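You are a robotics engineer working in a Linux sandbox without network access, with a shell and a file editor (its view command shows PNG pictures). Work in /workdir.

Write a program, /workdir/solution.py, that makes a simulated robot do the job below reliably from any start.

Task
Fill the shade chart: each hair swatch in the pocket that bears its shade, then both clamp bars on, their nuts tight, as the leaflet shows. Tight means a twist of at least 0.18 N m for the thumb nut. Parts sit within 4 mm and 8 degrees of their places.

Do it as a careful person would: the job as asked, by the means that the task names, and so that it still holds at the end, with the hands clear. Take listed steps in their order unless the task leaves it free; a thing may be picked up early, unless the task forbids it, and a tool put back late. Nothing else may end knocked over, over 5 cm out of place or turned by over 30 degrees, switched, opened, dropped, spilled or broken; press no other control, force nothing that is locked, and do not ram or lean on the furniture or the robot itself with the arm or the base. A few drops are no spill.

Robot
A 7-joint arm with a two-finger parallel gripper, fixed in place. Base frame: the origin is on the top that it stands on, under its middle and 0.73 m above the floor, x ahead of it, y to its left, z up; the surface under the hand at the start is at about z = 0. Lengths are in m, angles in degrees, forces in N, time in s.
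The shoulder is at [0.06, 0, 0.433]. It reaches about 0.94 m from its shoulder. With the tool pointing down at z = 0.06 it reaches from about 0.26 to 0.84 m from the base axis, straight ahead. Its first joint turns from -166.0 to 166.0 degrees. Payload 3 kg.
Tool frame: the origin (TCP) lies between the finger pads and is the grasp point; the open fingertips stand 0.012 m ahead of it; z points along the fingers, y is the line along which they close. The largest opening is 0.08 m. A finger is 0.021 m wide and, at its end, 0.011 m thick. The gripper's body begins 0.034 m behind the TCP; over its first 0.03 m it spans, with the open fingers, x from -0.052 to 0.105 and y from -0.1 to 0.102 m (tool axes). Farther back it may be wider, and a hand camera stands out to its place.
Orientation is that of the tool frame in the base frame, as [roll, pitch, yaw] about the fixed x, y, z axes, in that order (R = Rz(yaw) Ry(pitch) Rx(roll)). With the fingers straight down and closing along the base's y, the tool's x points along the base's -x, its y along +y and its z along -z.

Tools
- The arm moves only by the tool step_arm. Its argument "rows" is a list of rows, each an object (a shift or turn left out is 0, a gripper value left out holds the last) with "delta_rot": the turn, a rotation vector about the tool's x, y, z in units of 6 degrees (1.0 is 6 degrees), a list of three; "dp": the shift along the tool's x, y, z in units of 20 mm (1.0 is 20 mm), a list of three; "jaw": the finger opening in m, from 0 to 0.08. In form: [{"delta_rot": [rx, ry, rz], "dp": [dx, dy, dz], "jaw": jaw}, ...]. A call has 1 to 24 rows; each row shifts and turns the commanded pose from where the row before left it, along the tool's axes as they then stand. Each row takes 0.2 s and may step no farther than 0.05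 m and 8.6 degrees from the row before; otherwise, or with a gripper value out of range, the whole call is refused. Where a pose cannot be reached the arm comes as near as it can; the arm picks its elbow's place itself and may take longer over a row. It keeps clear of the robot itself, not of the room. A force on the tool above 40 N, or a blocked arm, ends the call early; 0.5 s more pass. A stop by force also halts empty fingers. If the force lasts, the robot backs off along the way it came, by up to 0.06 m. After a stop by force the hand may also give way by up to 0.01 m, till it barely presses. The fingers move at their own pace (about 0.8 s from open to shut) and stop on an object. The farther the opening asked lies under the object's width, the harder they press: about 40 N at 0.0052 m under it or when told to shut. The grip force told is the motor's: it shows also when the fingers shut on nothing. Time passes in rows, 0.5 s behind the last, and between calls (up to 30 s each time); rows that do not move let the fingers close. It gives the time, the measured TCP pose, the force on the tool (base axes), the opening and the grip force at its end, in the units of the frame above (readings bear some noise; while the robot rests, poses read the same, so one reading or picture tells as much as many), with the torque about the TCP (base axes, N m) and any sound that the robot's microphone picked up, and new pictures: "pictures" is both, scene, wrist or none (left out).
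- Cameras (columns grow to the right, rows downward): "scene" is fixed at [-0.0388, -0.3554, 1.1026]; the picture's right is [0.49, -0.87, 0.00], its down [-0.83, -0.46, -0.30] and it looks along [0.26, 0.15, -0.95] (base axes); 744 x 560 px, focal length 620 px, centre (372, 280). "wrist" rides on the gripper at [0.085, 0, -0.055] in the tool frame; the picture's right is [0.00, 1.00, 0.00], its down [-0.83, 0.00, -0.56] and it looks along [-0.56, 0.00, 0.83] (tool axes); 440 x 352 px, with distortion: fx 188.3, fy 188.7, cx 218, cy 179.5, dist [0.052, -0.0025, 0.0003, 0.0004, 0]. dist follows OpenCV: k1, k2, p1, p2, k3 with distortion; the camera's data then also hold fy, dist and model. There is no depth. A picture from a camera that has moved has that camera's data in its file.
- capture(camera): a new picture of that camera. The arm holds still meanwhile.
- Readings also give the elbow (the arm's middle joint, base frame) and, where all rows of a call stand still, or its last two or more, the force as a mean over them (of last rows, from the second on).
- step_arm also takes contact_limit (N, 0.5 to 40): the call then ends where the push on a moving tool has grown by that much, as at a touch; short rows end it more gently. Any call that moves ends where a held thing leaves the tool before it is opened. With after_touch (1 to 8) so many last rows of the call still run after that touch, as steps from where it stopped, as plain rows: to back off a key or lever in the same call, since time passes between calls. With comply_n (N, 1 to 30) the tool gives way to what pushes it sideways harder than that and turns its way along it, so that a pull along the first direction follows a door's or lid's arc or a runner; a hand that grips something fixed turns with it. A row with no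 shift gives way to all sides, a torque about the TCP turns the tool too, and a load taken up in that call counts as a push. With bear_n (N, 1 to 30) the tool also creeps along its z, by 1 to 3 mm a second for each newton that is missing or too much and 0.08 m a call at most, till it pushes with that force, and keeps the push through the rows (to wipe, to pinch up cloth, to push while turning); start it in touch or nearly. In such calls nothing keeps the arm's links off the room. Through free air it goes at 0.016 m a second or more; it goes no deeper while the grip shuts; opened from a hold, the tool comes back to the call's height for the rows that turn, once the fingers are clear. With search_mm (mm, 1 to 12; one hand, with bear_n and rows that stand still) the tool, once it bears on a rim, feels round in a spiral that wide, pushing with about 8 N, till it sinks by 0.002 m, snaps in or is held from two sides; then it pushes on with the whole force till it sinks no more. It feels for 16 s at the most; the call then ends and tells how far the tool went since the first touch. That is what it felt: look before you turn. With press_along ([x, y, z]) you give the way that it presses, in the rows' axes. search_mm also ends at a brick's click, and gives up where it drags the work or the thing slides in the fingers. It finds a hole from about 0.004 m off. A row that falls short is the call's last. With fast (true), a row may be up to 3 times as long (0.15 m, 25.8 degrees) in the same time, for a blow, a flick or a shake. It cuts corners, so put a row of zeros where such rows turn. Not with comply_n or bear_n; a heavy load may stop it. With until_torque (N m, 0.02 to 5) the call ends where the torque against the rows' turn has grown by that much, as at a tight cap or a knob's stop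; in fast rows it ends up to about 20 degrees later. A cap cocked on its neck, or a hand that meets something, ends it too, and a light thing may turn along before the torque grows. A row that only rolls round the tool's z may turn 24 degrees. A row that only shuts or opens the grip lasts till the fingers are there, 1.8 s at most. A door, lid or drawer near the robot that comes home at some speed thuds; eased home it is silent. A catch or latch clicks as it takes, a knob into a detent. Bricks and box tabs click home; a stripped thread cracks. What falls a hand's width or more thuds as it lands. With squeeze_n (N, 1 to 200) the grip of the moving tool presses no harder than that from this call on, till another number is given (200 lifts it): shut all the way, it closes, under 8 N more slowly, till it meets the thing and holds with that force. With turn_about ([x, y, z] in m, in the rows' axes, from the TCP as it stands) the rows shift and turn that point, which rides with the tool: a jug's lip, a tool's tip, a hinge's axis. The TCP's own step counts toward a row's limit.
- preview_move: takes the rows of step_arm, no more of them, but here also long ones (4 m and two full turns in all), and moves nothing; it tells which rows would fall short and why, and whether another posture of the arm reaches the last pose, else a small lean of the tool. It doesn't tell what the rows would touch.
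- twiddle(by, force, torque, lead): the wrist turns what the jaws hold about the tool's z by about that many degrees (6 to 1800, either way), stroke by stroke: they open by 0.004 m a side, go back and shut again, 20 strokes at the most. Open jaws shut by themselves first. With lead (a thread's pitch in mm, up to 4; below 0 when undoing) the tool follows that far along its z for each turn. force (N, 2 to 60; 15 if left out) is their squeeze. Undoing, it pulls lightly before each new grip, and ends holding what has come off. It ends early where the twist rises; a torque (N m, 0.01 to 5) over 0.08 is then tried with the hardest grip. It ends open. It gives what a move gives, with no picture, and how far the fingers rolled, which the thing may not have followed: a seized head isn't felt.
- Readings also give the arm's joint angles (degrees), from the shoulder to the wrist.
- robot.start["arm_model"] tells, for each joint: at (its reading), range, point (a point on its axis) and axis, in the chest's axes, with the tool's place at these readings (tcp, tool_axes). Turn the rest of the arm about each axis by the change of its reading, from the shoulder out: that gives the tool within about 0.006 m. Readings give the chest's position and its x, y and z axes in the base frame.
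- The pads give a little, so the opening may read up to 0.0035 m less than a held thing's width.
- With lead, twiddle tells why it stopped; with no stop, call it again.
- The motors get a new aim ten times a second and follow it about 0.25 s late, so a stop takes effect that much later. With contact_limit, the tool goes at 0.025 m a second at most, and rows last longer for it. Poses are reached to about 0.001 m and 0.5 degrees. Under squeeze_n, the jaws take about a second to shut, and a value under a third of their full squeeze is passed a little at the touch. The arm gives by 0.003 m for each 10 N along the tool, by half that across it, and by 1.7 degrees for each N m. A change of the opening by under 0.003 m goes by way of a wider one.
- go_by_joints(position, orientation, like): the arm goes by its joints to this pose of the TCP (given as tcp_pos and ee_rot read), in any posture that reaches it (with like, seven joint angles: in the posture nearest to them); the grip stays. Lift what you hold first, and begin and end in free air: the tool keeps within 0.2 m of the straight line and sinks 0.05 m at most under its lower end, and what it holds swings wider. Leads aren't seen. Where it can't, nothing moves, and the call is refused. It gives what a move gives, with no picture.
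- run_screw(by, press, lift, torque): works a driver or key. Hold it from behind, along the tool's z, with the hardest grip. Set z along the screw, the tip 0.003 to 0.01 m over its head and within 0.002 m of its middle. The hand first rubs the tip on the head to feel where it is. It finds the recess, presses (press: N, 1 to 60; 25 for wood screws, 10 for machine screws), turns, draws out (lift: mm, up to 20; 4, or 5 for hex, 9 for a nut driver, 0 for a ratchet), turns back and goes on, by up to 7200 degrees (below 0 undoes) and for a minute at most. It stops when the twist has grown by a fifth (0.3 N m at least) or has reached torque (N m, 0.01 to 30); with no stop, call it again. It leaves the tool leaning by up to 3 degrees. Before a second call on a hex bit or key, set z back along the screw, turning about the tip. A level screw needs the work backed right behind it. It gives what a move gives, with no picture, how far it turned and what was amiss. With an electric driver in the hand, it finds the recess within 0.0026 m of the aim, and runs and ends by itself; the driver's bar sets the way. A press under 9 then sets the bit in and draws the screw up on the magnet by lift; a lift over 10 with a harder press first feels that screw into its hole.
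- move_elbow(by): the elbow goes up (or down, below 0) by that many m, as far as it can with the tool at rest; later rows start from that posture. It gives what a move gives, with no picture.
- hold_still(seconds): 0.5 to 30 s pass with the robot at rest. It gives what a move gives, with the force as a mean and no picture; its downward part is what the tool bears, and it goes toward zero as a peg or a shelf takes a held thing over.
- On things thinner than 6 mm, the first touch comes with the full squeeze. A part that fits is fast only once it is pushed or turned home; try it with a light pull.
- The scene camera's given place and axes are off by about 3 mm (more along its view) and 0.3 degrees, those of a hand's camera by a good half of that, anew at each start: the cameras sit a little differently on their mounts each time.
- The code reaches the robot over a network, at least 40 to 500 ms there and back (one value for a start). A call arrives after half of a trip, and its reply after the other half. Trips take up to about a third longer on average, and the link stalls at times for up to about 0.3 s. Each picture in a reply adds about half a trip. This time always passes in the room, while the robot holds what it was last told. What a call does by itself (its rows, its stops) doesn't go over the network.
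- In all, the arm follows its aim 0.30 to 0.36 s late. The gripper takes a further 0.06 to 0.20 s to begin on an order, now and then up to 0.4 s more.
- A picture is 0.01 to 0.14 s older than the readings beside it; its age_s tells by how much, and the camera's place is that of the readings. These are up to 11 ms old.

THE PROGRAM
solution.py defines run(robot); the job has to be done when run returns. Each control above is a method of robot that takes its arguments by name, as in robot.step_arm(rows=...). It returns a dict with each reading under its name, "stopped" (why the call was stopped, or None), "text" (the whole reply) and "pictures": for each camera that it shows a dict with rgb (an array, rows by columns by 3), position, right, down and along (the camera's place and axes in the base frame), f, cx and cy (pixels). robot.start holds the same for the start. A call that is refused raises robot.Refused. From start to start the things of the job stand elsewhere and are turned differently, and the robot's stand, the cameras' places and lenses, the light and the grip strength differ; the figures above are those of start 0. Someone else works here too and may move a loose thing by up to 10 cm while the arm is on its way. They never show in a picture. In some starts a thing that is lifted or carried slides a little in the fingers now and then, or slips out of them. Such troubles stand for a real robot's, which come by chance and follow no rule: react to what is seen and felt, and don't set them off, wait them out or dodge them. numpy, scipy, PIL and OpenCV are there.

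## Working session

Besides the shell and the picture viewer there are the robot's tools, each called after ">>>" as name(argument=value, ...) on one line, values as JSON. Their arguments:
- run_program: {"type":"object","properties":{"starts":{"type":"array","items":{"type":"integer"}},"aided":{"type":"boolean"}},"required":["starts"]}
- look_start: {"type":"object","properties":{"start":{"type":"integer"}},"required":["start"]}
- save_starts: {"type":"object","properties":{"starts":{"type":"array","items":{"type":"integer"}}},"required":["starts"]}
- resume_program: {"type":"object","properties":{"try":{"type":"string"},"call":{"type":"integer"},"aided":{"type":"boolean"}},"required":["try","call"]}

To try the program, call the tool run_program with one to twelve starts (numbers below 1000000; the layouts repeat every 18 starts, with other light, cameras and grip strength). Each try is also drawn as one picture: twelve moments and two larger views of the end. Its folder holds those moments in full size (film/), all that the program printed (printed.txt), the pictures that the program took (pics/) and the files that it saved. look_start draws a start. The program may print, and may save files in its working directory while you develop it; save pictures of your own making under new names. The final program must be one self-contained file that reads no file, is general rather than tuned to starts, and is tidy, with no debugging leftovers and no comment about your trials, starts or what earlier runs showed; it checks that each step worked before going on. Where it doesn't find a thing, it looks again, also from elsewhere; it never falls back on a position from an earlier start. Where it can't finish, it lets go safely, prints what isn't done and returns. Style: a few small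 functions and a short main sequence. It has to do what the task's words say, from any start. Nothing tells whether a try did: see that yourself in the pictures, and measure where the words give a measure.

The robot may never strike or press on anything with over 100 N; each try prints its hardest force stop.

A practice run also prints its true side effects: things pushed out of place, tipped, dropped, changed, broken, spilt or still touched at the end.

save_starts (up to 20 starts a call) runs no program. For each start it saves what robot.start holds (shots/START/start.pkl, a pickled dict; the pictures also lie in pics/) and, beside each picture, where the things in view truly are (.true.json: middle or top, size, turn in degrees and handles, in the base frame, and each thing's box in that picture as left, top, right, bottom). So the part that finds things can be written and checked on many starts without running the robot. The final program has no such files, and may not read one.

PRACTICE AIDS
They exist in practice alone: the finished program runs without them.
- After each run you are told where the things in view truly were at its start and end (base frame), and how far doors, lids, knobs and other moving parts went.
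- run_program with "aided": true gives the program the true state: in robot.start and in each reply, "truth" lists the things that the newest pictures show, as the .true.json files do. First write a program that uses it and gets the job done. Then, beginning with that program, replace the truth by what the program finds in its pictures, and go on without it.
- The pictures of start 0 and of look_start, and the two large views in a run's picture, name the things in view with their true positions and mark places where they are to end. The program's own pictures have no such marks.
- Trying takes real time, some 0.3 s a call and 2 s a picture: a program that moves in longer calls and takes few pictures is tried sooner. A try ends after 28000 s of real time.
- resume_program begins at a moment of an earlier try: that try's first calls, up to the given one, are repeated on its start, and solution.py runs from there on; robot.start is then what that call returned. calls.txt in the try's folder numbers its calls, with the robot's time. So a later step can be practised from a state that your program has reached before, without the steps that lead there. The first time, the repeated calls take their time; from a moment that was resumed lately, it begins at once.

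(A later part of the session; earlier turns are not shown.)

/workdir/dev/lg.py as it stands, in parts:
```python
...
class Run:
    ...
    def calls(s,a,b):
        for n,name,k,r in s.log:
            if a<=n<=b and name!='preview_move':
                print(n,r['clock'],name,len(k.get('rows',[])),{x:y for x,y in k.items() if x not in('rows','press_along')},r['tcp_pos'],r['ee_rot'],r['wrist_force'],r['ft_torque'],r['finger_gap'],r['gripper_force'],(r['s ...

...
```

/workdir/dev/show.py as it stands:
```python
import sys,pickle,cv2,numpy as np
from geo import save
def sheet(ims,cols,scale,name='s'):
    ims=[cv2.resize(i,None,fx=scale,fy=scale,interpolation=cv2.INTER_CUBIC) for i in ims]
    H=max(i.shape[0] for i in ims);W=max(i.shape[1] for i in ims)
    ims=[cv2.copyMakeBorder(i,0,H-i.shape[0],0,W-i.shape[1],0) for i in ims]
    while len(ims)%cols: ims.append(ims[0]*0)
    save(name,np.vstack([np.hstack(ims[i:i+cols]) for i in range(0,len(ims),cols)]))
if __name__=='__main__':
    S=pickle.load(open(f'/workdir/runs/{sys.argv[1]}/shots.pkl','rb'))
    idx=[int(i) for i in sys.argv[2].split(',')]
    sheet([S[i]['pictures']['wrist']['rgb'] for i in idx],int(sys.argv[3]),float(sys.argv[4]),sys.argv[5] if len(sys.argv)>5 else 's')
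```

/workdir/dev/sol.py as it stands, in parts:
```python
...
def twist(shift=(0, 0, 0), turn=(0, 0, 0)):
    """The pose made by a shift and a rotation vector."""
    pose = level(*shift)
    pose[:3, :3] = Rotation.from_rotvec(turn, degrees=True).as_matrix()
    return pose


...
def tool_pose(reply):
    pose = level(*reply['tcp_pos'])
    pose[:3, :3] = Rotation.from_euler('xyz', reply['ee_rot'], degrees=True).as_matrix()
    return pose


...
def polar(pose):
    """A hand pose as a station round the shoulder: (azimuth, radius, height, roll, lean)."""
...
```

>>> run_program(starts=[18,28,25,27,29,30,31,32,33,35,37,38], aided=true)

```text
start 18: the program ran to its end; ended at 991 s after 424 calls; force stops 0; side effects: none; picture: runs/023_start18/film.png
truly, at the start (base frame, m): black hair swatch middle [0.376, 0.142, 0.009], turned -85.0 degrees; brown hair swatch middle [0.427, -0.365, 0.009], turned -110.0 degrees; gold hair swatch middle [0.24, 0.251, 0.009], turned -122.0 degrees; cream hair swatch middle [0.117, -0.306, 0.009], turned -91.0 degrees; grey hair swatch middle [0.285, -0.54, 0.009], turned -79.0 degrees; orange hair swatch middle [0.4, 0.227, 0.009], turned -93.0 degrees; red hair swatch middle [0.064, -0.451, 0.009], turned -108.0 degrees; pink hair swatch middle [0.184, 0.129, 0.009], turned -81.0 degrees; purple hair swatch middle [0.253, -0.359, 0.009], turned -81.0 degrees; blue hair swatch middle [0.437, 0.305, 0.009], turned -97.0 degrees; teal hair swatch middle [0.136, 0.31, 0.009], turned -77.0 degrees; green hair swatch middle [0.2, -0.418, 0.009], turned -119.0 degrees; clamp bar middle [0.35, 0.107, 0.006], turned -3.0 degrees; clamp bar middle [0.279, -0.31, 0.006], turned -10.0 degrees; thumb nut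 middle [0.5, 0.17, 0.009], turned -96.0 degrees; thumb nut middle [0.353, -0.465, 0.009], turned -70.0 degrees
truly, at the end (base frame, m): black hair swatch middle [0.353, 0.014, 0.019], turned -99.0 degrees; brown hair swatch middle [0.347, -0.023, 0.019], turned -101.0 degrees; gold hair swatch middle [0.34, -0.06, 0.019], turned -102.0 degrees; cream hair swatch middle [0.326, -0.136, 0.019], turned -99.0 degrees; grey hair swatch middle [0.319, -0.174, 0.019], turned -98.0 degrees; orange hair swatch middle [0.312, -0.21, 0.019], turned -100.0 degrees; red hair swatch middle [0.25, 0.033, 0.019], turned -101.0 degrees; pink hair swatch middle [0.243, -0.004, 0.019], turned -102.0 degrees; purple hair swatch middle [0.236, -0.042, 0.019], turned -99.0 degrees; blue hair swatch middle [0.223, -0.117, 0.019], turned -100.0 degrees; teal hair swatch middle [0.215, -0.154, 0.019], turned -101.0 degrees; green hair swatch middle [0.209, -0.19, 0.019], turned -101.0 degrees; clamp bar middle [0.36, -0.102, 0.035], turned -100.0 degrees; clamp bar middle [0.256, -0.083, 0.035], turned 80.0 degrees; thumb nut middle [0.36, -0.103, 0.05], turned 157.0 degrees; thumb nut middle [0.257, -0.084, 0.05], turned -54.0 degrees
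The chart is filled, both bars are on and both nuts are tight.

start 28: the program ran to its end; ended at 1047 s after 889 calls; force stops 0; side effects: none; picture: runs/023_start28/film.png
truly, at the start (base frame, m): black hair swatch middle [0.458, 0.123, 0.009], turned -106.0 degrees; brown hair swatch middle [0.318, -0.363, 0.009], turned -94.0 degrees; gold hair swatch middle [0.207, 0.181, 0.009], turned -103.0 degrees; cream hair swatch middle [0.093, -0.331, 0.009], turned -69.0 degrees; grey hair swatch middle [0.293, -0.517, 0.009], turned -122.0 degrees; orange hair swatch middle [0.478, 0.246, 0.009], turned -92.0 degrees; red hair swatch middle [0.16, -0.484, 0.009], turned -97.0 degrees; pink hair swatch middle [0.311, 0.193, 0.009], turned -121.0 degrees; purple hair swatch middle [0.231, -0.331, 0.009], turned -115.0 degrees; blue hair swatch middle [0.411, 0.289, 0.009], turned -98.0 degrees; green hair swatch middle [0.177, -0.414, 0.009], turned -92.0 degrees; clamp bar middle [0.358, 0.119, 0.006], turned -10.0 degrees; clamp bar middle [0.28, -0.31, 0.006], turned -10.0 degrees; thumb nut middle [0.517, 0.16, 0.009], turned -107.0 degrees; thumb nut middle [0.396, -0.426, 0.009], turned -97.0 degrees; leaflet middle [0.593, -0.145, 0.133], turned -100.0 degrees
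truly, at the end (base frame, m): black hair swatch middle [0.353, 0.015, 0.019], turned -101.0 degrees; brown hair swatch middle [0.347, -0.022, 0.019], turned -102.0 degrees; gold hair swatch middle [0.339, -0.061, 0.019], turned -98.0 degrees; cream hair swatch middle [0.326, -0.136, 0.019], turned -99.0 degrees; grey hair swatch middle [0.319, -0.174, 0.019], turned -98.0 degrees; orange hair swatch middle [0.312, -0.21, 0.019], turned -99.0 degrees; red hair swatch middle [0.25, 0.033, 0.019], turned -100.0 degrees; pink hair swatch middle [0.243, -0.003, 0.019], turned -102.0 degrees; purple hair swatch middle [0.236, -0.042, 0.019], turned -99.0 degrees; blue hair swatch middle [0.222, -0.117, 0.019], turned -98.0 degrees; teal hair swatch middle [0.144, 0.293, 0.009], turned -115.0 degrees; green hair swatch middle [0.177, -0.414, 0.009], turned -92.0 degrees; clamp bar middle [0.358, 0.119, 0.006], turned -10.0 degrees; clamp bar middle [0.28, -0.31, 0.006], turned -10.0 degrees; thumb nut middle [0.517, 0.16, 0.009], turned -107.0 degrees; thumb nut middle [0.396, -0.426, 0.009], turned -97.0 degrees
2: the robot refused a move: it found no way there; nothing moved
swatch 11: the robot refused a move: it found no way there; nothing moved
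swatch 11: the robot refused a move: it found no way there; nothing moved
swatch 11: the robot refused a move: it found no way there; nothing moved
swatch 11: the robot refused a move: it found no way there; nothing moved
swatch 11: the robot refused a move: it found no way there; nothing moved
swatch 12: the robot refused a move: it found no way there; nothing moved
swatch 12: the robot refused a move: it found no way there; nothing moved
swatch 12: the robot refused a move: it found no way there; nothing moved
swatch 12: the robot refused a move: it found no way there; nothing moved
swatch 12: the robot refused a move: it found no way there; nothing moved
swatch 11: the robot refused a move: it found no way there; nothing moved
swatch 11: the robot refused a move: it found no way there; nothing moved
swatch 11: the robot refused a move: it found no way there; nothing moved
swatch 11: the robot refused a move: it found no way there; nothing moved
swatch 11: the robot refused a move: it found no way there; nothing moved
swatch 12: the robot refused a move: it found no way there; nothing moved
swatch 12: the robot refused a move: it found no way there; nothing moved
swatch 12: the robot refused a move: it found no way there; nothing moved
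swatch 12: the robot refused a move: it found no way there; nothing moved
swatch 12: the robot refused a move: it found no way there; nothing moved
swatch 11: the robot refused a move: it found no way there; nothing moved
swatch 11: the robot refused a move: it found no way there; nothing moved
swatch 11: the robot refused a move: it found no way there; nothing moved
swatch 11: the robot refused a move: it found no way there; nothing moved
swatch 11: the robot refused a move: it found no way there; nothing moved
swatch 12: the robot refused a move: it found no way there; nothing moved
swatch 12: the robot refused a move: it found no way there; nothing moved
swatch 12: the robot refused a move: it found no way there; nothing moved
swatch 12: the robot refused a move: it found no way there; nothing moved
swatch 12: the robot refused a move: it found no way there; nothing moved
swatch 11: the robot refused a move: it found no way there; nothing moved
Not done, because swatch 11 could not be fitted. Not fitted: swatch 11, swatch 12, far bar, near bar, far nut, near nut. Nuts not tight: 2.

start 25: the program ran to its end; ended at 946 s after 441 calls; force stops 0; side effects: none; picture: runs/023_start25/film.png
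truly, at the start (base frame, m): black hair swatch middle [0.39, 0.161, 0.009], turned -83.0 degrees; brown hair swatch middle [0.32, -0.359, 0.009], turned -106.0 degrees; cream hair swatch middle [0.144, -0.244, 0.009], turned -104.0 degrees; grey hair swatch middle [0.264, -0.536, 0.009], turned -83.0 degrees; orange hair swatch middle [0.456, 0.241, 0.009], turned -119.0 degrees; red hair swatch middle [0.113, -0.463, 0.009], turned -122.0 degrees; purple hair swatch middle [0.282, -0.42, 0.009], turned -120.0 degrees; blue hair swatch middle [0.423, 0.327, 0.009], turned -72.0 degrees; green hair swatch middle [0.089, -0.365, 0.009], turned -58.0 degrees; clamp bar middle [0.351, 0.107, 0.006], turned -7.0 degrees; clamp bar middle [0.279, -0.31, 0.006], turned -10.0 degrees; thumb nut middle [0.521, 0.144, 0.009], turned -96.0 degrees; thumb nut middle [0.388, -0.454, 0.009], turned -135.0 degrees; leaflet middle [0.593, -0.145, 0.133], turned -100.0 degrees
truly, at the end (base frame, m): black hair swatch middle [0.353, 0.014, 0.019], turned -101.0 degrees; brown hair swatch middle [0.346, -0.024, 0.019], turned -98.0 degrees; gold hair swatch middle [0.34, -0.061, 0.019], turned -101.0 degrees; cream hair swatch middle [0.325, -0.135, 0.019], turned -101.0 degrees; grey hair swatch middle [0.319, -0.174, 0.019], turned -98.0 degrees; orange hair swatch middle [0.313, -0.21, 0.019], turned -101.0 degrees; red hair swatch middle [0.25, 0.035, 0.019], turned -103.0 degrees; pink hair swatch middle [0.243, -0.005, 0.019], turned -100.0 degrees; purple hair swatch middle [0.237, -0.041, 0.019], turned -100.0 degrees; blue hair swatch middle [0.222, -0.116, 0.019], turned -100.0 degrees; teal hair swatch middle [0.216, -0.155, 0.019], turned -98.0 degrees; green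 hair swatch middle [0.209, -0.191, 0.019], turned -100.0 degrees; clamp bar middle [0.36, -0.103, 0.035], turned -101.0 degrees; clamp bar middle [0.256, -0.084, 0.035], turned -100.0 degrees; thumb nut middle [0.36, -0.103, 0.05], turned 142.0 degrees; thumb nut middle [0.257, -0.084, 0.05], turned -124.0 degrees
swatch 5: the fingers met something on the way down
The chart is filled, both bars are on and both nuts are tight.

start 27: the program ran to its end; ended at 1011 s after 415 calls; force stops 0; side effects: none; picture: runs/023_start27/film.png
truly, at the start (base frame, m): black hair swatch middle [0.437, 0.239, 0.009], turned -112.0 degrees; brown hair swatch middle [0.379, -0.318, 0.009], turned -114.0 degrees; cream hair swatch middle [0.165, -0.186, 0.009], turned -123.0 degrees; grey hair swatch middle [0.295, -0.466, 0.009], turned -104.0 degrees; orange hair swatch middle [0.485, 0.28, 0.009], turned -121.0 degrees; red hair swatch middle [0.175, -0.445, 0.009], turned -123.0 degrees; pink hair swatch middle [0.282, 0.169, 0.009], turned -104.0 degrees; purple hair swatch middle [0.247, -0.314, 0.009], turned -124.0 degrees; blue hair swatch middle [0.454, 0.375, 0.009], turned -117.0 degrees; teal hair swatch middle [0.136, 0.372, 0.009], turned -79.0 degrees; green hair swatch middle [0.129, -0.317, 0.009], turned -119.0 degrees; clamp bar middle [0.344, 0.182, 0.006], turned -18.0 degrees; clamp bar middle [0.28, -0.239, 0.006], turned -10.0 degrees; thumb nut middle [0.549, 0.228, 0.009], turned -81.0 degrees; thumb nut middle [0.462, -0.341, 0.009], turned -95.0 degrees; leaflet middle [0.593, -0.075, 0.133], turned -100.0 degrees
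truly, at the end (base frame, m): black hair swatch middle [0.353, 0.086, 0.019], turned -102.0 degrees; brown hair swatch middle [0.347, 0.049, 0.019], turned -102.0 degrees; gold hair swatch middle [0.34, 0.011, 0.019], turned -101.0 degrees; cream hair swatch middle [0.326, -0.065, 0.019], turned -100.0 degrees; grey hair swatch middle [0.319, -0.102, 0.019], turned -100.0 degrees; orange hair swatch middle [0.312, -0.138, 0.019], turned -103.0 degrees; red hair swatch middle [0.25, 0.105, 0.019], turned -103.0 degrees; pink hair swatch middle [0.243, 0.066, 0.019], turned -99.0 degrees; purple hair swatch middle [0.236, 0.029, 0.019], turned -99.0 degrees; blue hair swatch middle [0.222, -0.046, 0.019], turned -100.0 degrees; teal hair swatch middle [0.216, -0.082, 0.019], turned -102.0 degrees; green hair swatch middle [0.209, -0.12, 0.019], turned -101.0 degrees; clamp bar middle [0.359, -0.032, 0.035], turned -100.0 degrees; clamp bar middle [0.256, -0.013, 0.035], turned 80.0 degrees; thumb nut middle [0.36, -0.032, 0.05], turned -173.0 degrees; thumb nut middle [0.257, -0.013, 0.05], turned -38.0 degrees
The chart is filled, both bars are on and both nuts are tight.

start 29: the program ran to its end; ended at 1028 s after 420 calls; force stops 0; side effects: none; picture: runs/023_start29/film.png
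truly, at the start (base frame, m): black hair swatch middle [0.393, 0.199, 0.009], turned -102.0 degrees; brown hair swatch middle [0.379, -0.321, 0.009], turned -127.0 degrees; cream hair swatch middle [0.086, -0.253, 0.009], turned -130.0 degrees; grey hair swatch middle [0.315, -0.451, 0.009], turned -102.0 degrees; orange hair swatch middle [0.511, 0.294, 0.009], turned -98.0 degrees; red hair swatch middle [0.062, -0.385, 0.009], turned -120.0 degrees; pink hair swatch middle [0.3, 0.259, 0.009], turned -124.0 degrees; purple hair swatch middle [0.289, -0.251, 0.009], turned -101.0 degrees; blue hair swatch middle [0.468, 0.391, 0.009], turned -128.0 degrees; teal hair swatch middle [0.359, 0.386, 0.009], turned -78.0 degrees; green hair swatch middle [0.188, -0.37, 0.009], turned -81.0 degrees; clamp bar middle [0.345, 0.177, 0.006], turned -9.0 degrees; clamp bar middle [0.258, -0.213, 0.006], turned -12.0 degrees; thumb nut middle [0.515, 0.192, 0.009], turned -96.0 degrees; thumb nut middle [0.363, -0.389, 0.009], turned -81.0 degrees; leaflet middle [0.59, -0.069, 0.133], turned -102.0 degrees
truly, at the end (base frame, m): black hair swatch middle [0.353, 0.085, 0.019], turned -101.0 degrees; brown hair swatch middle [0.346, 0.048, 0.019], turned -99.0 degrees; gold hair swatch middle [0.34, 0.011, 0.019], turned -101.0 degrees; cream hair swatch middle [0.326, -0.065, 0.019], turned -98.0 degrees; grey hair swatch middle [0.319, -0.102, 0.019], turned -99.0 degrees; orange hair swatch middle [0.312, -0.139, 0.019], turned -100.0 degrees; red hair swatch middle [0.25, 0.105, 0.019], turned -102.0 degrees; pink hair swatch middle [0.243, 0.067, 0.019], turned -101.0 degrees; purple hair swatch middle [0.236, 0.028, 0.019], turned -98.0 degrees; blue hair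 swatch middle [0.222, -0.047, 0.019], turned -99.0 degrees; teal hair swatch middle [0.216, -0.083, 0.019], turned -100.0 degrees; green hair swatch middle [0.209, -0.12, 0.019], turned -101.0 degrees; clamp bar middle [0.257, -0.012, 0.035], turned -100.0 degrees; clamp bar middle [0.36, -0.032, 0.035], turned 80.0 degrees; thumb nut middle [0.36, -0.032, 0.05], turned 123.0 degrees; thumb nut middle [0.257, -0.013, 0.05], turned -65.0 degrees
The chart is filled, both bars are on and both nuts are tight.

start 30: the program ran to its end; ended at 1001 s after 426 calls; force stops 0; side effects: none; picture: runs/023_start30/film.png
truly, at the start (base frame, m): black hair swatch middle [0.397, 0.151, 0.009], turned -98.0 degrees; brown hair swatch middle [0.354, -0.362, 0.009], turned -126.0 degrees; gold hair swatch middle [0.199, 0.286, 0.009], turned -95.0 degrees; grey hair swatch middle [0.288, -0.534, 0.009], turned -80.0 degrees; orange hair swatch middle [0.431, 0.222, 0.009], turned -91.0 degrees; red hair swatch middle [0.206, -0.491, 0.009], turned -115.0 degrees; pink hair swatch middle [0.235, 0.117, 0.009], turned -94.0 degrees; purple hair swatch middle [0.298, -0.403, 0.009], turned -128.0 degrees; blue hair swatch middle [0.38, 0.347, 0.009], turned -126.0 degrees; teal hair swatch middle [0.292, 0.329, 0.009], turned -76.0 degrees; green hair swatch middle [0.124, -0.403, 0.009], turned -118.0 degrees; clamp bar middle [0.358, 0.119, 0.006], turned -10.0 degrees; clamp bar middle [0.279, -0.31, 0.006], turned -10.0 degrees; thumb nut middle [0.499, 0.158, 0.009], turned -114.0 degrees; thumb nut middle [0.397, -0.44, 0.009], turned -91.0 degrees; leaflet middle [0.593, -0.145, 0.133], turned -100.0 degrees
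truly, at the end (base frame, m): black hair swatch middle [0.353, 0.013, 0.019], turned -99.0 degrees; brown hair swatch middle [0.346, -0.023, 0.019], turned -100.0 degrees; gold hair swatch middle [0.339, -0.062, 0.019], turned -98.0 degrees; cream hair swatch middle [0.326, -0.136, 0.019], turned -99.0 degrees; grey hair swatch middle [0.319, -0.173, 0.019], turned -98.0 degrees; orange hair swatch middle [0.312, -0.21, 0.019], turned -100.0 degrees; red hair swatch middle [0.25, 0.034, 0.019], turned -100.0 degrees; pink hair swatch middle [0.243, -0.004, 0.019], turned -99.0 degrees; purple hair swatch middle [0.237, -0.042, 0.019], turned -100.0 degrees; blue hair swatch middle [0.223, -0.117, 0.019], turned -99.0 degrees; teal hair swatch middle [0.216, -0.153, 0.019], turned -101.0 degrees; green hair swatch middle [0.209, -0.191, 0.019], turned -100.0 degrees; clamp bar middle [0.36, -0.102, 0.035], turned -100.0 degrees; clamp bar middle [0.256, -0.083, 0.035], turned -100.0 degrees; thumb nut middle [0.36, -0.103, 0.05], turned 144.0 degrees; thumb nut middle [0.257, -0.084, 0.05], turned -77.0 degrees
The chart is filled, both bars are on and both nuts are tight.

start 31: the program ran to its end; ended at 1145 s after 478 calls; force stops 0; side effects: none; picture: runs/023_start31/film.png
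truly, at the start (base frame, m): black hair swatch middle [0.403, 0.209, 0.009], turned -95.0 degrees; brown hair swatch middle [0.37, -0.327, 0.009], turned -99.0 degrees; cream hair swatch middle [0.189, -0.247, 0.009], turned -89.0 degrees; grey hair swatch middle [0.364, -0.457, 0.009], turned -133.0 degrees; orange hair swatch middle [0.452, 0.299, 0.009], turned -79.0 degrees; red hair swatch middle [0.13, -0.397, 0.009], turned -124.0 degrees; pink hair swatch middle [0.302, 0.268, 0.009], turned -112.0 degrees; purple hair swatch middle [0.248, -0.397, 0.009], turned -122.0 degrees; blue hair swatch middle [0.458, 0.38, 0.009], turned -122.0 degrees; teal hair swatch middle [0.315, 0.42, 0.009], turned -117.0 degrees; green hair swatch middle [0.105, -0.284, 0.009], turned -72.0 degrees; clamp bar middle [0.358, 0.19, 0.006], turned -10.0 degrees; clamp bar middle [0.28, -0.239, 0.006], turned -10.0 degrees; thumb nut middle [0.502, 0.252, 0.009], turned -110.0 degrees; thumb nut middle [0.475, -0.346, 0.009], turned -111.0 degrees; leaflet middle [0.589, -0.067, 0.133], turned -100.0 degrees
truly, at the end (base frame, m): black hair swatch middle [0.353, 0.085, 0.019], turned -99.0 degrees; brown hair swatch middle [0.346, 0.048, 0.019], turned -100.0 degrees; gold hair swatch middle [0.339, 0.009, 0.019], turned -98.0 degrees; cream hair swatch middle [0.326, -0.063, 0.019], turned -102.0 degrees; grey hair swatch middle [0.319, -0.102, 0.019], turned -99.0 degrees; orange hair swatch middle [0.312, -0.138, 0.019], turned -102.0 degrees; red hair swatch middle [0.25, 0.103, 0.019], turned -99.0 degrees; pink hair swatch middle [0.243, 0.067, 0.019], turned -100.0 degrees; purple hair swatch middle [0.236, 0.028, 0.019], turned -98.0 degrees; blue hair swatch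 middle [0.222, -0.046, 0.019], turned -99.0 degrees; teal hair swatch middle [0.216, -0.083, 0.019], turned -99.0 degrees; green hair swatch middle [0.209, -0.12, 0.019], turned -101.0 degrees; clamp bar middle [0.257, -0.012, 0.035], turned -100.0 degrees; clamp bar middle [0.36, -0.031, 0.035], turned 80.0 degrees; thumb nut middle [0.36, -0.032, 0.05], turned 168.0 degrees; thumb nut middle [0.257, -0.013, 0.05], turned -54.0 degrees
swatch 7: it has shifted between the fingers
swatch 8: it has shifted between the fingers
The chart is filled, both bars are on and both nuts are tight.

start 32: the program ran to its end; ended at 1045 s after 443 calls; force stops 0; side effects: none; picture: runs/023_start32/film.png
truly, at the start (base frame, m): black hair swatch middle [0.441, 0.209, 0.009], turned -77.0 degrees; brown hair swatch middle [0.315, -0.278, 0.009], turned -106.0 degrees; gold hair swatch middle [0.193, 0.258, 0.009], turned -120.0 degrees; cream hair swatch middle [0.152, -0.27, 0.009], turned -95.0 degrees; grey hair swatch middle [0.327, -0.432, 0.009], turned -72.0 degrees; orange hair swatch middle [0.515, 0.286, 0.009], turned -59.0 degrees; red hair swatch middle [0.111, -0.41, 0.009], turned -81.0 degrees; pink hair swatch middle [0.317, 0.268, 0.009], turned -142.0 degrees; purple hair swatch middle [0.267, -0.377, 0.009], turned -94.0 degrees; blue hair swatch middle [0.474, 0.375, 0.009], turned -105.0 degrees; teal hair swatch middle [0.214, 0.358, 0.009], turned -81.0 degrees; green hair swatch middle [0.177, -0.343, 0.009], turned -92.0 degrees; clamp bar middle [0.353, 0.172, 0.006], turned -8.0 degrees; clamp bar middle [0.28, -0.239, 0.006], turned -10.0 degrees; thumb nut middle [0.528, 0.196, 0.009], turned -77.0 degrees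; thumb nut middle [0.374, -0.363, 0.009], turned -112.0 degrees
truly, at the end (base frame, m): black hair swatch middle [0.353, 0.085, 0.019], turned -100.0 degrees; brown hair swatch middle [0.346, 0.046, 0.019], turned -98.0 degrees; gold hair swatch middle [0.339, 0.01, 0.019], turned -100.0 degrees; cream hair swatch middle [0.326, -0.064, 0.019], turned -101.0 degrees; grey hair swatch middle [0.319, -0.101, 0.019], turned -101.0 degrees; orange hair swatch middle [0.312, -0.139, 0.019], turned -102.0 degrees; red hair swatch middle [0.25, 0.104, 0.019], turned -101.0 degrees; pink hair swatch middle [0.243, 0.065, 0.019], turned -98.0 degrees; purple hair swatch middle [0.236, 0.028, 0.019], turned -99.0 degrees; blue hair swatch middle [0.223, -0.046, 0.019], turned -100.0 degrees; teal hair swatch middle [0.216, -0.082, 0.019], turned -102.0 degrees; green hair swatch middle [0.209, -0.121, 0.019], turned -98.0 degrees; clamp bar middle [0.36, -0.033, 0.035], turned 80.0 degrees; clamp bar middle [0.256, -0.014, 0.035], turned 80.0 degrees; thumb nut middle [0.36, -0.032, 0.05], turned 173.0 degrees; thumb nut middle [0.257, -0.013, 0.05], turned -98.0 degrees
far bar: the fingers met something on the way down
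near bar: it has slipped out of the fingers
The chart is filled, both bars are on and both nuts are tight.

start 33: the program ran to its end; ended at 1145 s after 443 calls; force stops 0; side effects: none; picture: runs/023_start33/film.png
truly, at the start (base frame, m): black hair swatch middle [0.403, 0.08, 0.009], turned -120.0 degrees; brown hair swatch middle [0.231, -0.272, 0.009], turned -120.0 degrees; gold hair swatch middle [0.183, 0.277, 0.009], turned -107.0 degrees; cream hair swatch middle [0.151, -0.312, 0.009], turned -95.0 degrees; grey hair swatch middle [0.319, -0.535, 0.009], turned -89.0 degrees; orange hair swatch middle [0.421, 0.19, 0.009], turned -115.0 degrees; pink hair swatch middle [0.199, 0.165, 0.009], turned -73.0 degrees; purple hair swatch middle [0.417, -0.453, 0.009], turned -110.0 degrees; blue hair swatch middle [0.455, 0.287, 0.009], turned -73.0 degrees; teal hair swatch middle [0.239, 0.331, 0.009], turned -95.0 degrees; green hair swatch middle [0.204, -0.47, 0.009], turned -71.0 degrees; clamp bar middle [0.358, 0.119, 0.006], turned -10.0 degrees; clamp bar middle [0.279, -0.31, 0.006], turned -10.0 degrees; thumb nut middle [0.555, 0.149, 0.009], turned -135.0 degrees; thumb nut middle [0.467, -0.404, 0.009], turned -99.0 degrees; leaflet middle [0.593, -0.145, 0.133], turned -100.0 degrees
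truly, at the end (base frame, m): black hair swatch middle [0.353, 0.015, 0.019], turned -101.0 degrees; brown hair swatch middle [0.346, -0.024, 0.019], turned -98.0 degrees; gold hair swatch middle [0.339, -0.062, 0.019], turned -98.0 degrees; cream hair swatch middle [0.326, -0.136, 0.019], turned -99.0 degrees; grey hair swatch middle [0.319, -0.173, 0.019], turned -99.0 degrees; orange hair swatch middle [0.312, -0.21, 0.019], turned -100.0 degrees; red hair swatch middle [0.25, 0.033, 0.019], turned -100.0 degrees; pink hair swatch middle [0.243, -0.004, 0.019], turned -101.0 degrees; purple hair swatch middle [0.236, -0.042, 0.019], turned -98.0 degrees; blue hair swatch middle [0.222, -0.117, 0.019], turned -100.0 degrees; teal hair swatch middle [0.216, -0.152, 0.019], turned -103.0 degrees; green hair swatch middle [0.209, -0.191, 0.019], turned -100.0 degrees; clamp bar middle [0.257, -0.085, 0.035], turned -101.0 degrees; clamp bar middle [0.36, -0.103, 0.035], turned -100.0 degrees; thumb nut middle [0.36, -0.103, 0.05], turned 113.0 degrees; thumb nut middle [0.257, -0.084, 0.05], turned -39.0 degrees
The chart is filled, both bars are on and both nuts are tight.

start 35: the program ran to its end; ended at 1027 s after 462 calls; force stops 0; side effects: none; picture: runs/023_start35/film.png
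truly, at the start (base frame, m): black hair swatch middle [0.444, 0.155, 0.009], turned -131.0 degrees; brown hair swatch middle [0.327, -0.345, 0.009], turned -94.0 degrees; gold hair swatch middle [0.231, 0.27, 0.009], turned -72.0 degrees; cream hair swatch middle [0.22, -0.341, 0.009], turned -135.0 degrees; grey hair swatch middle [0.298, -0.504, 0.009], turned -133.0 degrees; orange hair swatch middle [0.37, 0.239, 0.009], turned -93.0 degrees; red hair swatch middle [0.101, -0.38, 0.009], turned -96.0 degrees; pink hair swatch middle [0.19, 0.171, 0.009], turned -79.0 degrees; purple hair swatch middle [0.28, -0.428, 0.009], turned -101.0 degrees; blue hair swatch middle [0.457, 0.32, 0.009], turned -112.0 degrees; green hair swatch middle [0.158, -0.452, 0.009], turned -119.0 degrees; clamp bar middle [0.358, 0.119, 0.006], turned -10.0 degrees; clamp bar middle [0.279, -0.31, 0.006], turned -10.0 degrees; thumb nut middle [0.49, 0.215, 0.009], turned -74.0 degrees; thumb nut middle [0.372, -0.445, 0.009], turned -133.0 degrees; leaflet middle [0.593, -0.145, 0.133], turned -100.0 degrees
truly, at the end (base frame, m): black hair swatch middle [0.353, 0.014, 0.019], turned -101.0 degrees; brown hair swatch middle [0.347, -0.022, 0.019], turned -102.0 degrees; gold hair swatch middle [0.34, -0.061, 0.019], turned -99.0 degrees; cream hair swatch middle [0.326, -0.134, 0.019], turned -101.0 degrees; grey hair swatch middle [0.319, -0.173, 0.019], turned -99.0 degrees; orange hair swatch middle [0.312, -0.21, 0.019], turned -99.0 degrees; red hair swatch middle [0.25, 0.033, 0.019], turned -101.0 degrees; pink hair swatch middle [0.243, -0.005, 0.019], turned -100.0 degrees; purple hair swatch middle [0.236, -0.043, 0.019], turned -98.0 degrees; blue hair swatch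 middle [0.222, -0.117, 0.019], turned -99.0 degrees; teal hair swatch middle [0.216, -0.152, 0.019], turned -102.0 degrees; green hair swatch middle [0.209, -0.191, 0.019], turned -100.0 degrees; clamp bar middle [0.36, -0.103, 0.035], turned -100.0 degrees; clamp bar middle [0.256, -0.084, 0.035], turned -100.0 degrees; thumb nut middle [0.36, -0.103, 0.05], turned -154.0 degrees; thumb nut middle [0.257, -0.084, 0.05], turned -125.0 degrees
swatch 2: the fingers closed to 0 mm
swatch 5: it is not to be seen
The chart is filled, both bars are on and both nuts are tight.

start 37: the program ran to its end; ended at 1216 s after 481 calls; force stops 0; side effects: none; picture: runs/023_start37/film.png
truly, at the start (base frame, m): black hair swatch middle [0.364, 0.127, 0.009], turned -112.0 degrees; brown hair swatch middle [0.339, -0.362, 0.009], turned -85.0 degrees; gold hair swatch middle [0.185, 0.27, 0.009], turned -109.0 degrees; cream hair swatch middle [0.233, -0.333, 0.009], turned -123.0 degrees; grey hair swatch middle [0.332, -0.536, 0.009], turned -101.0 degrees; orange hair swatch middle [0.4, 0.227, 0.009], turned -93.0 degrees; red hair swatch middle [0.065, -0.453, 0.009], turned -104.0 degrees; pink hair swatch middle [0.243, 0.14, 0.009], turned -105.0 degrees; purple hair swatch middle [0.375, -0.464, 0.009], turned -111.0 degrees; blue hair swatch middle [0.528, 0.26, 0.009], turned -109.0 degrees; teal hair swatch middle [0.341, 0.34, 0.009], turned -120.0 degrees; clamp bar middle [0.356, 0.102, 0.006], turned -8.0 degrees; clamp bar middle [0.279, -0.31, 0.006], turned -10.0 degrees; thumb nut middle [0.479, 0.176, 0.009], turned -74.0 degrees; thumb nut middle [0.446, -0.427, 0.009], turned -112.0 degrees; leaflet middle [0.593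, -0.145, 0.133], turned -100.0 degrees
truly, at the end (base frame, m): black hair swatch middle [0.353, 0.015, 0.019], turned -101.0 degrees; brown hair swatch middle [0.346, -0.023, 0.019], turned -100.0 degrees; gold hair swatch middle [0.34, -0.059, 0.019], turned -103.0 degrees; cream hair swatch middle [0.326, -0.135, 0.019], turned -101.0 degrees; grey hair swatch middle [0.319, -0.174, 0.019], turned -98.0 degrees; orange hair swatch middle [0.312, -0.21, 0.019], turned -100.0 degrees; red hair swatch middle [0.25, 0.033, 0.019], turned -101.0 degrees; pink hair swatch middle [0.243, -0.005, 0.019], turned -99.0 degrees; purple hair swatch middle [0.236, -0.041, 0.019], turned -101.0 degrees; blue hair swatch middle [0.222, -0.117, 0.019], turned -99.0 degrees; teal hair swatch middle [0.216, -0.153, 0.019], turned -101.0 degrees; green hair swatch middle [0.209, -0.19, 0.019], turned -101.0 degrees; clamp bar middle [0.36, -0.102, 0.035], turned 80.0 degrees; clamp bar middle [0.257, -0.084, 0.035], turned -100.0 degrees; thumb nut middle [0.36, -0.103, 0.05], turned 175.0 degrees; thumb nut middle [0.257, -0.084, 0.05], turned -74.0 degrees
swatch 9: it has shifted between the fingers
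swatch 10: the fingers closed to 0 mm
The chart is filled, both bars are on and both nuts are tight.

start 38: the program ran to its end; ended at 1032 s after 417 calls; force stops 0; side effects: none; picture: runs/023_start38/film.png
truly, at the start (base frame, m): black hair swatch middle [0.403, 0.076, 0.009], turned -104.0 degrees; brown hair swatch middle [0.321, -0.286, 0.009], turned -116.0 degrees; gold hair swatch middle [0.298, 0.25, 0.009], turned -102.0 degrees; cream hair swatch middle [0.116, -0.363, 0.009], turned -97.0 degrees; grey hair swatch middle [0.352, -0.5, 0.009], turned -79.0 degrees; orange hair swatch middle [0.395, 0.203, 0.009], turned -97.0 degrees; red hair swatch middle [0.141, -0.465, 0.009], turned -106.0 degrees; pink hair swatch middle [0.304, 0.184, 0.009], turned -136.0 degrees; purple hair swatch middle [0.265, -0.361, 0.009], turned -126.0 degrees; blue hair swatch middle [0.504, 0.302, 0.009], turned -85.0 degrees; green hair swatch middle [0.177, -0.414, 0.009], turned -92.0 degrees; clamp bar middle [0.358, 0.119, 0.006], turned -10.0 degrees; clamp bar middle [0.279, -0.31, 0.006], turned -10.0 degrees; thumb nut middle [0.504, 0.186, 0.009], turned -104.0 degrees; thumb nut middle [0.429, -0.444, 0.009], turned -102.0 degrees; leaflet middle [0.593, -0.145, 0.133], turned -100.0 degrees
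truly, at the end (base frame, m): black hair swatch middle [0.353, 0.015, 0.019], turned -101.0 degrees; brown hair swatch middle [0.346, -0.023, 0.019], turned -100.0 degrees; gold hair swatch middle [0.339, -0.061, 0.019], turned -99.0 degrees; cream hair swatch middle [0.326, -0.135, 0.019], turned -100.0 degrees; grey hair swatch middle [0.319, -0.173, 0.019], turned -99.0 degrees; orange hair swatch middle [0.312, -0.211, 0.019], turned -99.0 degrees; red hair swatch middle [0.25, 0.033, 0.019], turned -100.0 degrees; pink hair swatch middle [0.243, -0.005, 0.019], turned -100.0 degrees; purple hair swatch middle [0.236, -0.042, 0.019], turned -100.0 degrees; blue hair swatch middle [0.223, -0.116, 0.019], turned -101.0 degrees; teal hair swatch middle [0.215, -0.154, 0.019], turned -100.0 degrees; green hair swatch middle [0.209, -0.191, 0.019], turned -100.0 degrees; clamp bar middle [0.256, -0.084, 0.035], turned -100.0 degrees; clamp bar middle [0.361, -0.102, 0.035], turned -100.0 degrees; thumb nut middle [0.36, -0.103, 0.05], turned 164.0 degrees; thumb nut middle [0.257, -0.084, 0.05], turned -41.0 degrees
The chart is filled, both bars are on and both nuts are tight.
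```

```bash
cd /workdir/runs; cp -r ../dev/src ../dev/src_023; awk '/===== swatch 10/{p=1} p' 023_start28/log.txt | head -40 | cut -c1-260; echo; grep -c UNWIND 023_*/log.txt | tr '\n' ' '; echo; grep -c PREVIEW 023_*/log.txt | tr '\n' ' '; echo; grep -h "loops" 023_*/log.txt | cut -c14-
```

```text
[ 209  393.1] ===== swatch 10
[ 210  393.1] go 0 15 2 [ 33.62   0.5    0.1  -41.74  15.  ]
[ 211  397.4] seen swatch [438.56 284.49] -11.125 0.9874 ('blue hair swatch', array([-0.1, -0.6]), np.float64(-3.1))
[ 211  397.4] grip 0 20.0 0.013 0.03
[ 212  397.4] go 0 3 2 [ 35.78   0.48   0.04 -46.9   20.  ]
[ 216  404.5] gripped 0.017
[ 216  404.5] slide 0.4 ('blue hair swatch', array([0.6, 0.3]), np.float64(-3.2))
[ 217  404.5] go 4 18 2 [-31.39   0.24   0.05  21.01  19.9 ]
[ 219  411.6] carried 0.017 0.9793 0.9793
[ 221  416.4] lowered [ 0.33  0.03 -0.1 ] [0.4, -0.2, 0.9]
[ 223  417.7] go 3 3 2 [-31.36   0.24   0.08  20.79  19.8 ]
[ 224  420.0] sits 0.8615 0.8615
[ 224  420.0] ===== swatch 11
[ 225  420.0] go 0 15 2 [ 60.62   0.3    0.1  -87.75  15.  ]
[ 227  426.0] seen swatch [170.22 280.51] -25.0 0.9863 ('teal hair swatch', array([-0.8, -0.6]), np.float64(1.0))
[ 227  426.0] move swatch 11 True
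[ 228  426.0] go 0 38 3 [ 73.82   0.3    0.03 171.18  -0.  ]
[ 234  444.6] gripped 0.0685
[ 235  444.6] PREVIEW would fall short: row 22 (row 22: the arm would meet the robot's body; short by 0.01 m and 0.0 degrees; no clear posture reaches the last pose from here; it does with the tool turned by [-15.0, -2.0, 
[ 236  444.6] PREVIEW would fall short: row 22 (row 22: the arm would meet the robot's body; short by 0.01 m and 0.0 degrees; no clear posture reaches the last pose from here; it does with the tool turned by [-15.0, -2.0, 
[ 237  444.6] PREVIEW would fall short: row 22 (row 22: the arm would meet the robot's body; short by 0.01 m and 0.0 degrees; no clear posture reaches the last pose from here; it does with the tool turned by [-15.0, -2.0, 
[ 238  444.6] PREVIEW would fall short: row 22 (row 22: the arm would meet the robot's body; short by 0.011 m and 0.0 degrees; no clear posture reaches the last pose from here; it does with the tool turned by [-15.0, -2.0,
[ 239  444.6] PREVIEW would fall short: row 22 (row 22: the arm would meet the robot's body; short by 0.01 m and 0.0 degrees; no clear posture reaches the last pose from here; it does with the tool turned by [-15.0, -2.0, 
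[ 240  444.6] PREVIEW would fall short: row 22 (row 22: the arm would meet the robot's body; short by 0.01 m and 0.0 degrees; no clear posture reaches the last pose from here; it does with the tool turned by [-15.0, -2.0, 
[ 241  444.6] PREVIEW would fall short: row 22 (row 22: the arm would meet the robot's body; short by 0.01 m and 0.0 degrees; no clear posture reaches the last pose from here; it does with the tool turned by [-15.0, -2.0, 
[ 242  444.6] PREVIEW would fall short: row 22 (row 22: the arm would meet the robot's body; short by 0.011 m and 0.0 degrees; no clear posture reaches the last pose from here; it does with the tool turned by [-15.0, -2.0,
[ 243  455.0] UNWIND [  76.1   29.5  -16.7  149.8 -103.1   -8.3  -80.5] [np.float64(73.79266161249122), -8, 0, 152, 0, 36, 0]
[ 244  455.0] SETBACK swatch 11 the robot refused a move: it found no way there; nothing moved
[ 245  455.0] PREVIEW would fall short: row 20 (row 20: the arm would meet the robot's body; short by 0.01 m and 0.0 degrees; no clear posture reaches the last pose from here; it does with the tool turned by [-15.0, -2.0, 
[ 246  455.0] PREVIEW would fall short: row 20 (row 20: the arm would meet the robot's body; short by 0.01 m and 0.0 degrees; no clear posture reaches the last pose from here; it does with the tool turned by [-15.0, -2.0, 
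[ 247  455.0] PREVIEW would fall short: row 20 (row 20: the arm would meet the robot's body; short by 0.01 m and 0.0 degrees; no clear posture reaches the last pose from here; it does with the tool turned by [-15.0, -2.0, 
[ 248  455.0] PREVIEW would fall short: row 20 (row 20: the arm would meet the robot's body; short by 0.01 m and 0.0 degrees; no clear posture reaches the last pose from here; it does with the tool turned by [-15.0, -2.0, 
[ 249  455.0] PREVIEW would fall short: row 20 (row 20: the arm would meet the robot's body; short by 0.01 m and 0.0 degrees; no clear posture reaches the last pose from here; it does with the tool turned by [-15.0, -2.0, 
[ 250  455.0] PREVIEW would fall short: row 20 (row 20: the arm would meet the robot's body; short by 0.01 m and 0.0 degrees; no clear posture reaches the last pose from here; it does with the tool turned by [-15.0, -2.0, 
[ 251  455.0] PREVIEW would fall short: row 20 (row 20: the arm would meet the robot's body; short by 0.01 m and 0.0 degrees; no clear posture reaches the last pose from here; it does with the tool turned by [-15.0, -2.0, 
[ 252  455.0] PREVIEW would fall short: row 20 (row 20: the arm would meet the robot's body; short by 0.009 m and 0.0 degrees; no clear posture reaches the last pose from here; it does with the tool turned by [-15.0, -2.0,
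[ 252  455.0] UNWIND [  76.1   29.5  -16.7  149.8 -103.1   -8.3  -80.5] [np.float64(73.79266161249122), -8, 0, 152, 0, 36, 0]
[ 253  455.0] SETBACK in recover swatch 11 the robot refused a move: it found no way there; nothing moved
[ 254  455.0] PREVIEW would fall short: row 20 (row 20: the arm would meet the robot's body; short by 0.01 m and 0.0 degrees; no clear posture reaches the last pose from here; it does with the tool turned by [-15.0, -2.0, 
[ 255  455.0] PREVIEW would fall short: row 20 (row 20: the arm would meet the robot's body; short by 0.01 m and 0.0 degrees; no clear posture reaches the last pose from here; it does with the tool turned by [-15.0, -2.0, 

023_start18/log.txt:0 023_start25/log.txt:0 023_start27/log.txt:0 023_start28/log.txt:72 023_start29/log.txt:0 023_start30/log.txt:0 023_start31/log.txt:0 023_start32/log.txt:0 023_start33/log.txt:0 023_start35/log.txt:0 023_start37/log.txt:0 023_start38/log.txt:0 
023_start18/log.txt:0 023_start25/log.txt:0 023_start27/log.txt:0 023_start28/log.txt:576 023_start29/log.txt:0 023_start30/log.txt:0 023_start31/log.txt:0 023_start32/log.txt:0 023_start33/log.txt:0 023_start35/log.txt:0 023_start37/log.txt:0 023_start38/log.txt:0 
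 loops [0.6, 0.8, 0.98, 0.96, 0.95, 0.96, 0.8, 0.98, 0.95, 0.96, 0.9, 0.84]
 loops [0.87, 0.88, 0.95, 0.97, 0.97, 0.94, 0.52, 0.99, 0.72, 0.92, 0.91, 0.97]
 loops [0.56, 0.68, 0.93, 0.96, 0.98, 0.93, 0.55, 0.94, 0.61, 0.93, 0.92, 0.84]
 loops [0.57, 0.77, 0.95, 0.97, 0.91, 0.93, 0.57, 1.0, 0.78, 0.82, 0.9, 0.89]
 loops [0.75, 0.86, 0.98, 0.95, 0.88, 0.88, 0.77, 0.92, 0.76, 0.97, 0.93, 0.78]
 loops [0.8, 0.87, 0.98, 0.95, 0.91, 0.9, 0.4, 0.99, 0.63, 0.82, 0.88, 0.93]
 loops [0.48, 0.66, 0.97, 0.95, 0.95, 0.91, 0.77, 0.95, 0.75, 0.79, 0.83, 0.88]
 loops [0.77, 0.97, 0.97, 0.97, 0.97, 0.95, 0.93, 0.98, 0.92, 0.93, 0.9, 0.95]
 loops [0.54, 0.85, 0.99, 0.9, 0.97, 0.95, 0.82, 0.96, 0.87, 0.97, 0.92, 0.86]
 loops [0.5, 0.96, 0.98, 0.92, 0.89, 0.95, 0.73, 0.98, 0.96, 0.95, 0.91, 0.94]
 loops [0.68, 0.7, 0.96, 0.9, 0.95, 0.94, 0.68, 0.85, 0.34, 0.98, 0.93, 0.78]
```

```bash
cd /workdir/runs; for s in 25 31 32 35 37; do echo == $s; grep -B7 "SETBACK" 023_start$s/log.txt | grep -v "\] go \|PREVIEW" | sed 's/np.float64//g; s/array//g; s/ hair swatch//g; s/  */ /g' | cut -c1-170; done; grep -h colours 023_start{18,25,31}/log.txt
```

```text
== 25
[ 107 211.2] sits 0.7924 0.7924
[ 107 211.2] ===== swatch 5
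[ 109 215.2] seen swatch [ 290.6 -531.84] 3.75 0.7636 ('grey', ([-1.1, 0.9]), (-3.2))
[ 109 215.2] grip 0 20.0 0.013 0.03
[ 114 222.0] SETBACK swatch 5 the fingers met something on the way down
== 31
[ 161 344.0] seen swatch [ 153. -413.19] -34.25 0.9874 ('red', ([ 0.1, -0.6]), (-0.3))
[ 161 344.0] grip 0 20.0 0.013 0.03
[ 167 353.7] gripped 0.0169
[ 167 353.7] slide 0.3 ('red', ([0.4, 0.1]), (0.7))
[ 170 362.1] carried 0.0169 0.4017 0.9161
[ 170 362.1] SETBACK swatch 7 it has shifted between the fingers
--
[ 189 411.1] seen swatch [326.94 257.87] -23.625 0.9038 ('pink', ([-1.1, -0. ]), (-1.6))
[ 189 411.1] grip 0 20.0 0.013 0.03
[ 195 421.0] gripped 0.0169
[ 195 421.0] slide 0.9 ('pink', ([-0.3, -0.2]), (-1.7))
[ 197 425.7] carried 0.0167 0.2264 0.9004
[ 197 425.7] SETBACK swatch 8 it has shifted between the fingers
== 32
[ 251 504.0] loops [0.48, 0.66, 0.97, 0.95, 0.95, 0.91, 0.77, 0.95, 0.75, 0.79, 0.83, 0.88]
[ 251 504.0] ===== far bar
[ 253 516.0] seen bar [353.68 172.89] -8.1 0.9059 ('clamp bar', ([0.6, 1. ]), (-0.1))
[ 253 516.0] grip 2 30.0 0.0 0.028
[ 259 529.4] SETBACK far bar the fingers met something on the way down
--
[ 273 562.5] seen bar [353.47 172.52] -8.1 0.9693 ('clamp bar', ([0.4, 0.6]), (-0.1))
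[ 273 562.5] grip 10 30.0 0.06 0.028
[ 280 577.6] gripped 0.0151
[ 280 577.6] slide -0.1 ('clamp bar', ([-0.4, 0.1]), (-179.9))
[ 282 580.7] SETBACK near bar it has slipped out of the fingers
== 35
[ 53 112.3] sits 0.9005 0.9005
[ 53 112.3] ===== swatch 2
[ 55 116.5] seen swatch [ 355.55 -346.96] -2.25 0.9834 ('brown', ([0.6, 0. ]), (1.7))
[ 55 116.5] move swatch 14 True
[ 61 129.1] gripped 0.0
[ 62 130.8] SETBACK swatch 2 the fingers closed to 0 mm
--
[ 103 210.2] slide 0.3 ('cream', ([-0.4, -0.2]), (1.4))
[ 105 214.5] carried 0.0168 0.9938 0.9938
[ 108 220.0] lowered [0.3 0.29 0.3 ] [2.2, -1.2, 1.6]
[ 111 223.7] sits 0.9032 0.9032
[ 111 223.7] ===== swatch 5
[ 111 223.7] SETBACK swatch 5 it is not to be seen
== 37
[ 192 425.3] seen swatch [ 400.98 -473.46] -21.5 0.9966 ('purple', ([-0.4, 0.5]), (-0.5))
[ 192 425.3] grip 3 10.0 0.014 0.03
[ 197 436.7] gripped 0.0166
[ 197 436.7] slide 1.1 ('purple', ([0.1, 0. ]), (-0.7))
[ 200 446.4] carried 0.0169 -0.1895 0.8112
[ 200 446.4] SETBACK swatch 9 it has shifted between the fingers
--
[ 216 482.2] ===== swatch 10
[ 219 501.9] seen swatch [553.62 251.25] -20.25 0.9883 ('blue', ([-0.9, 0.1]), (-1.3))
[ 219 501.9] grip 0 20.0 0.013 0.03
[ 225 512.4] gripped 0.0005
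[ 226 514.5] SETBACK swatch 10 the fingers closed to 0 mm
[  25   44.7] colours [[0.74, 0.03, 0.01], [0.2, -0.05, 0.02], [0.56, -0.05, -0.05], [0.7, -0.04, 0.01], [0.58, -0.03, -0.0], [0.75, -0.0, -0.1], [0.57, 0.16, 0.05], [0.66, -0.04, 0.02], [0.62, 0.0, 0.09], [0.51, -0.02, 0.06], [0.56, 0.03, 0.02], [0.72, -0.09, -0.17]]
[  25   41.1] colours [[0.63, -0.0, 0.0], [0.62, 0.06, -0.02], [0.45, -0.05, -0.08], [0.62, -0.05, 0.02], [0.67, -0.02, 0.01], [0.67, -0.01, -0.03], [0.65, 0.24, 0.07], [0.53, 0.02, 0.06], [0.61, 0.06, 0.14], [0.51, -0.0, 0.11], [0.59, 0.01, 0.03], [0.57, -0.04, -0.06]]
[  26   50.8] colours [[0.83, 0.03, 0.03], [0.58, 0.09, -0.02], [0.59, -0.04, -0.06], [0.52, -0.05, 0.03], [0.73, -0.02, -0.0], [0.68, -0.04, 0.02], [0.7, 0.34, 0.04], [0.72, 0.06, 0.07], [0.67, 0.07, 0.15], [0.51, 0.03, 0.0], [0.71, -0.03, 0.02], [0.61, -0.03, -0.02]]
```

```bash
cd /workdir/dev; cat > q22.py <<'EOF'
from lg import *
from sol import *
def tr(R,a,b,word):
    for n,name,k,r in R.log:
        if a<=n<=b and r.get('truth'):
            print(' ',n,r['clock'],[(np.round(t['centre'],3).tolist(),t['yaw']) for t in r['truth'] if word in t['name']])
for s,a,b,w in ((25,108,122,'grey'),(32,252,260,'bar'),(35,54,70,'brown'),(37,218,236,'blue')):
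    R=Run(f'023_start{s}');print(s);tr(R,a,b,w)
R=Run('023_start32');R.calls(255,259)
R=Run('023_start25');R.calls(111,114)
R=Run('023_start28');p=tool_pose(R.by[234][3]);print(R.by[235][3]['text'])
for r in R.by[235][2]['rows']:
    p=p@twist(np.array(r['dp'])*.02,np.array(r['delta_rot'])*6);print(polar(p).round(2),end='')
EOF
python q22.py | cut -c1-900
```

```text
25Traceback (most recent call last):
  File "/workdir/dev/q22.py", line 8, in <module>
    R=Run(f'023_start{s}');print(s);tr(R,a,b,w)
                                    ~~^^^^^^^^^
  File "/workdir/dev/q22.py", line 6, in tr
    print(' ',n,r['clock'],[(np.round(t['centre'],3).tolist(),t['yaw']) for t in r['truth'] if word in t['name']])
                ~^^^^^^^^^
KeyError: 'clock'
```

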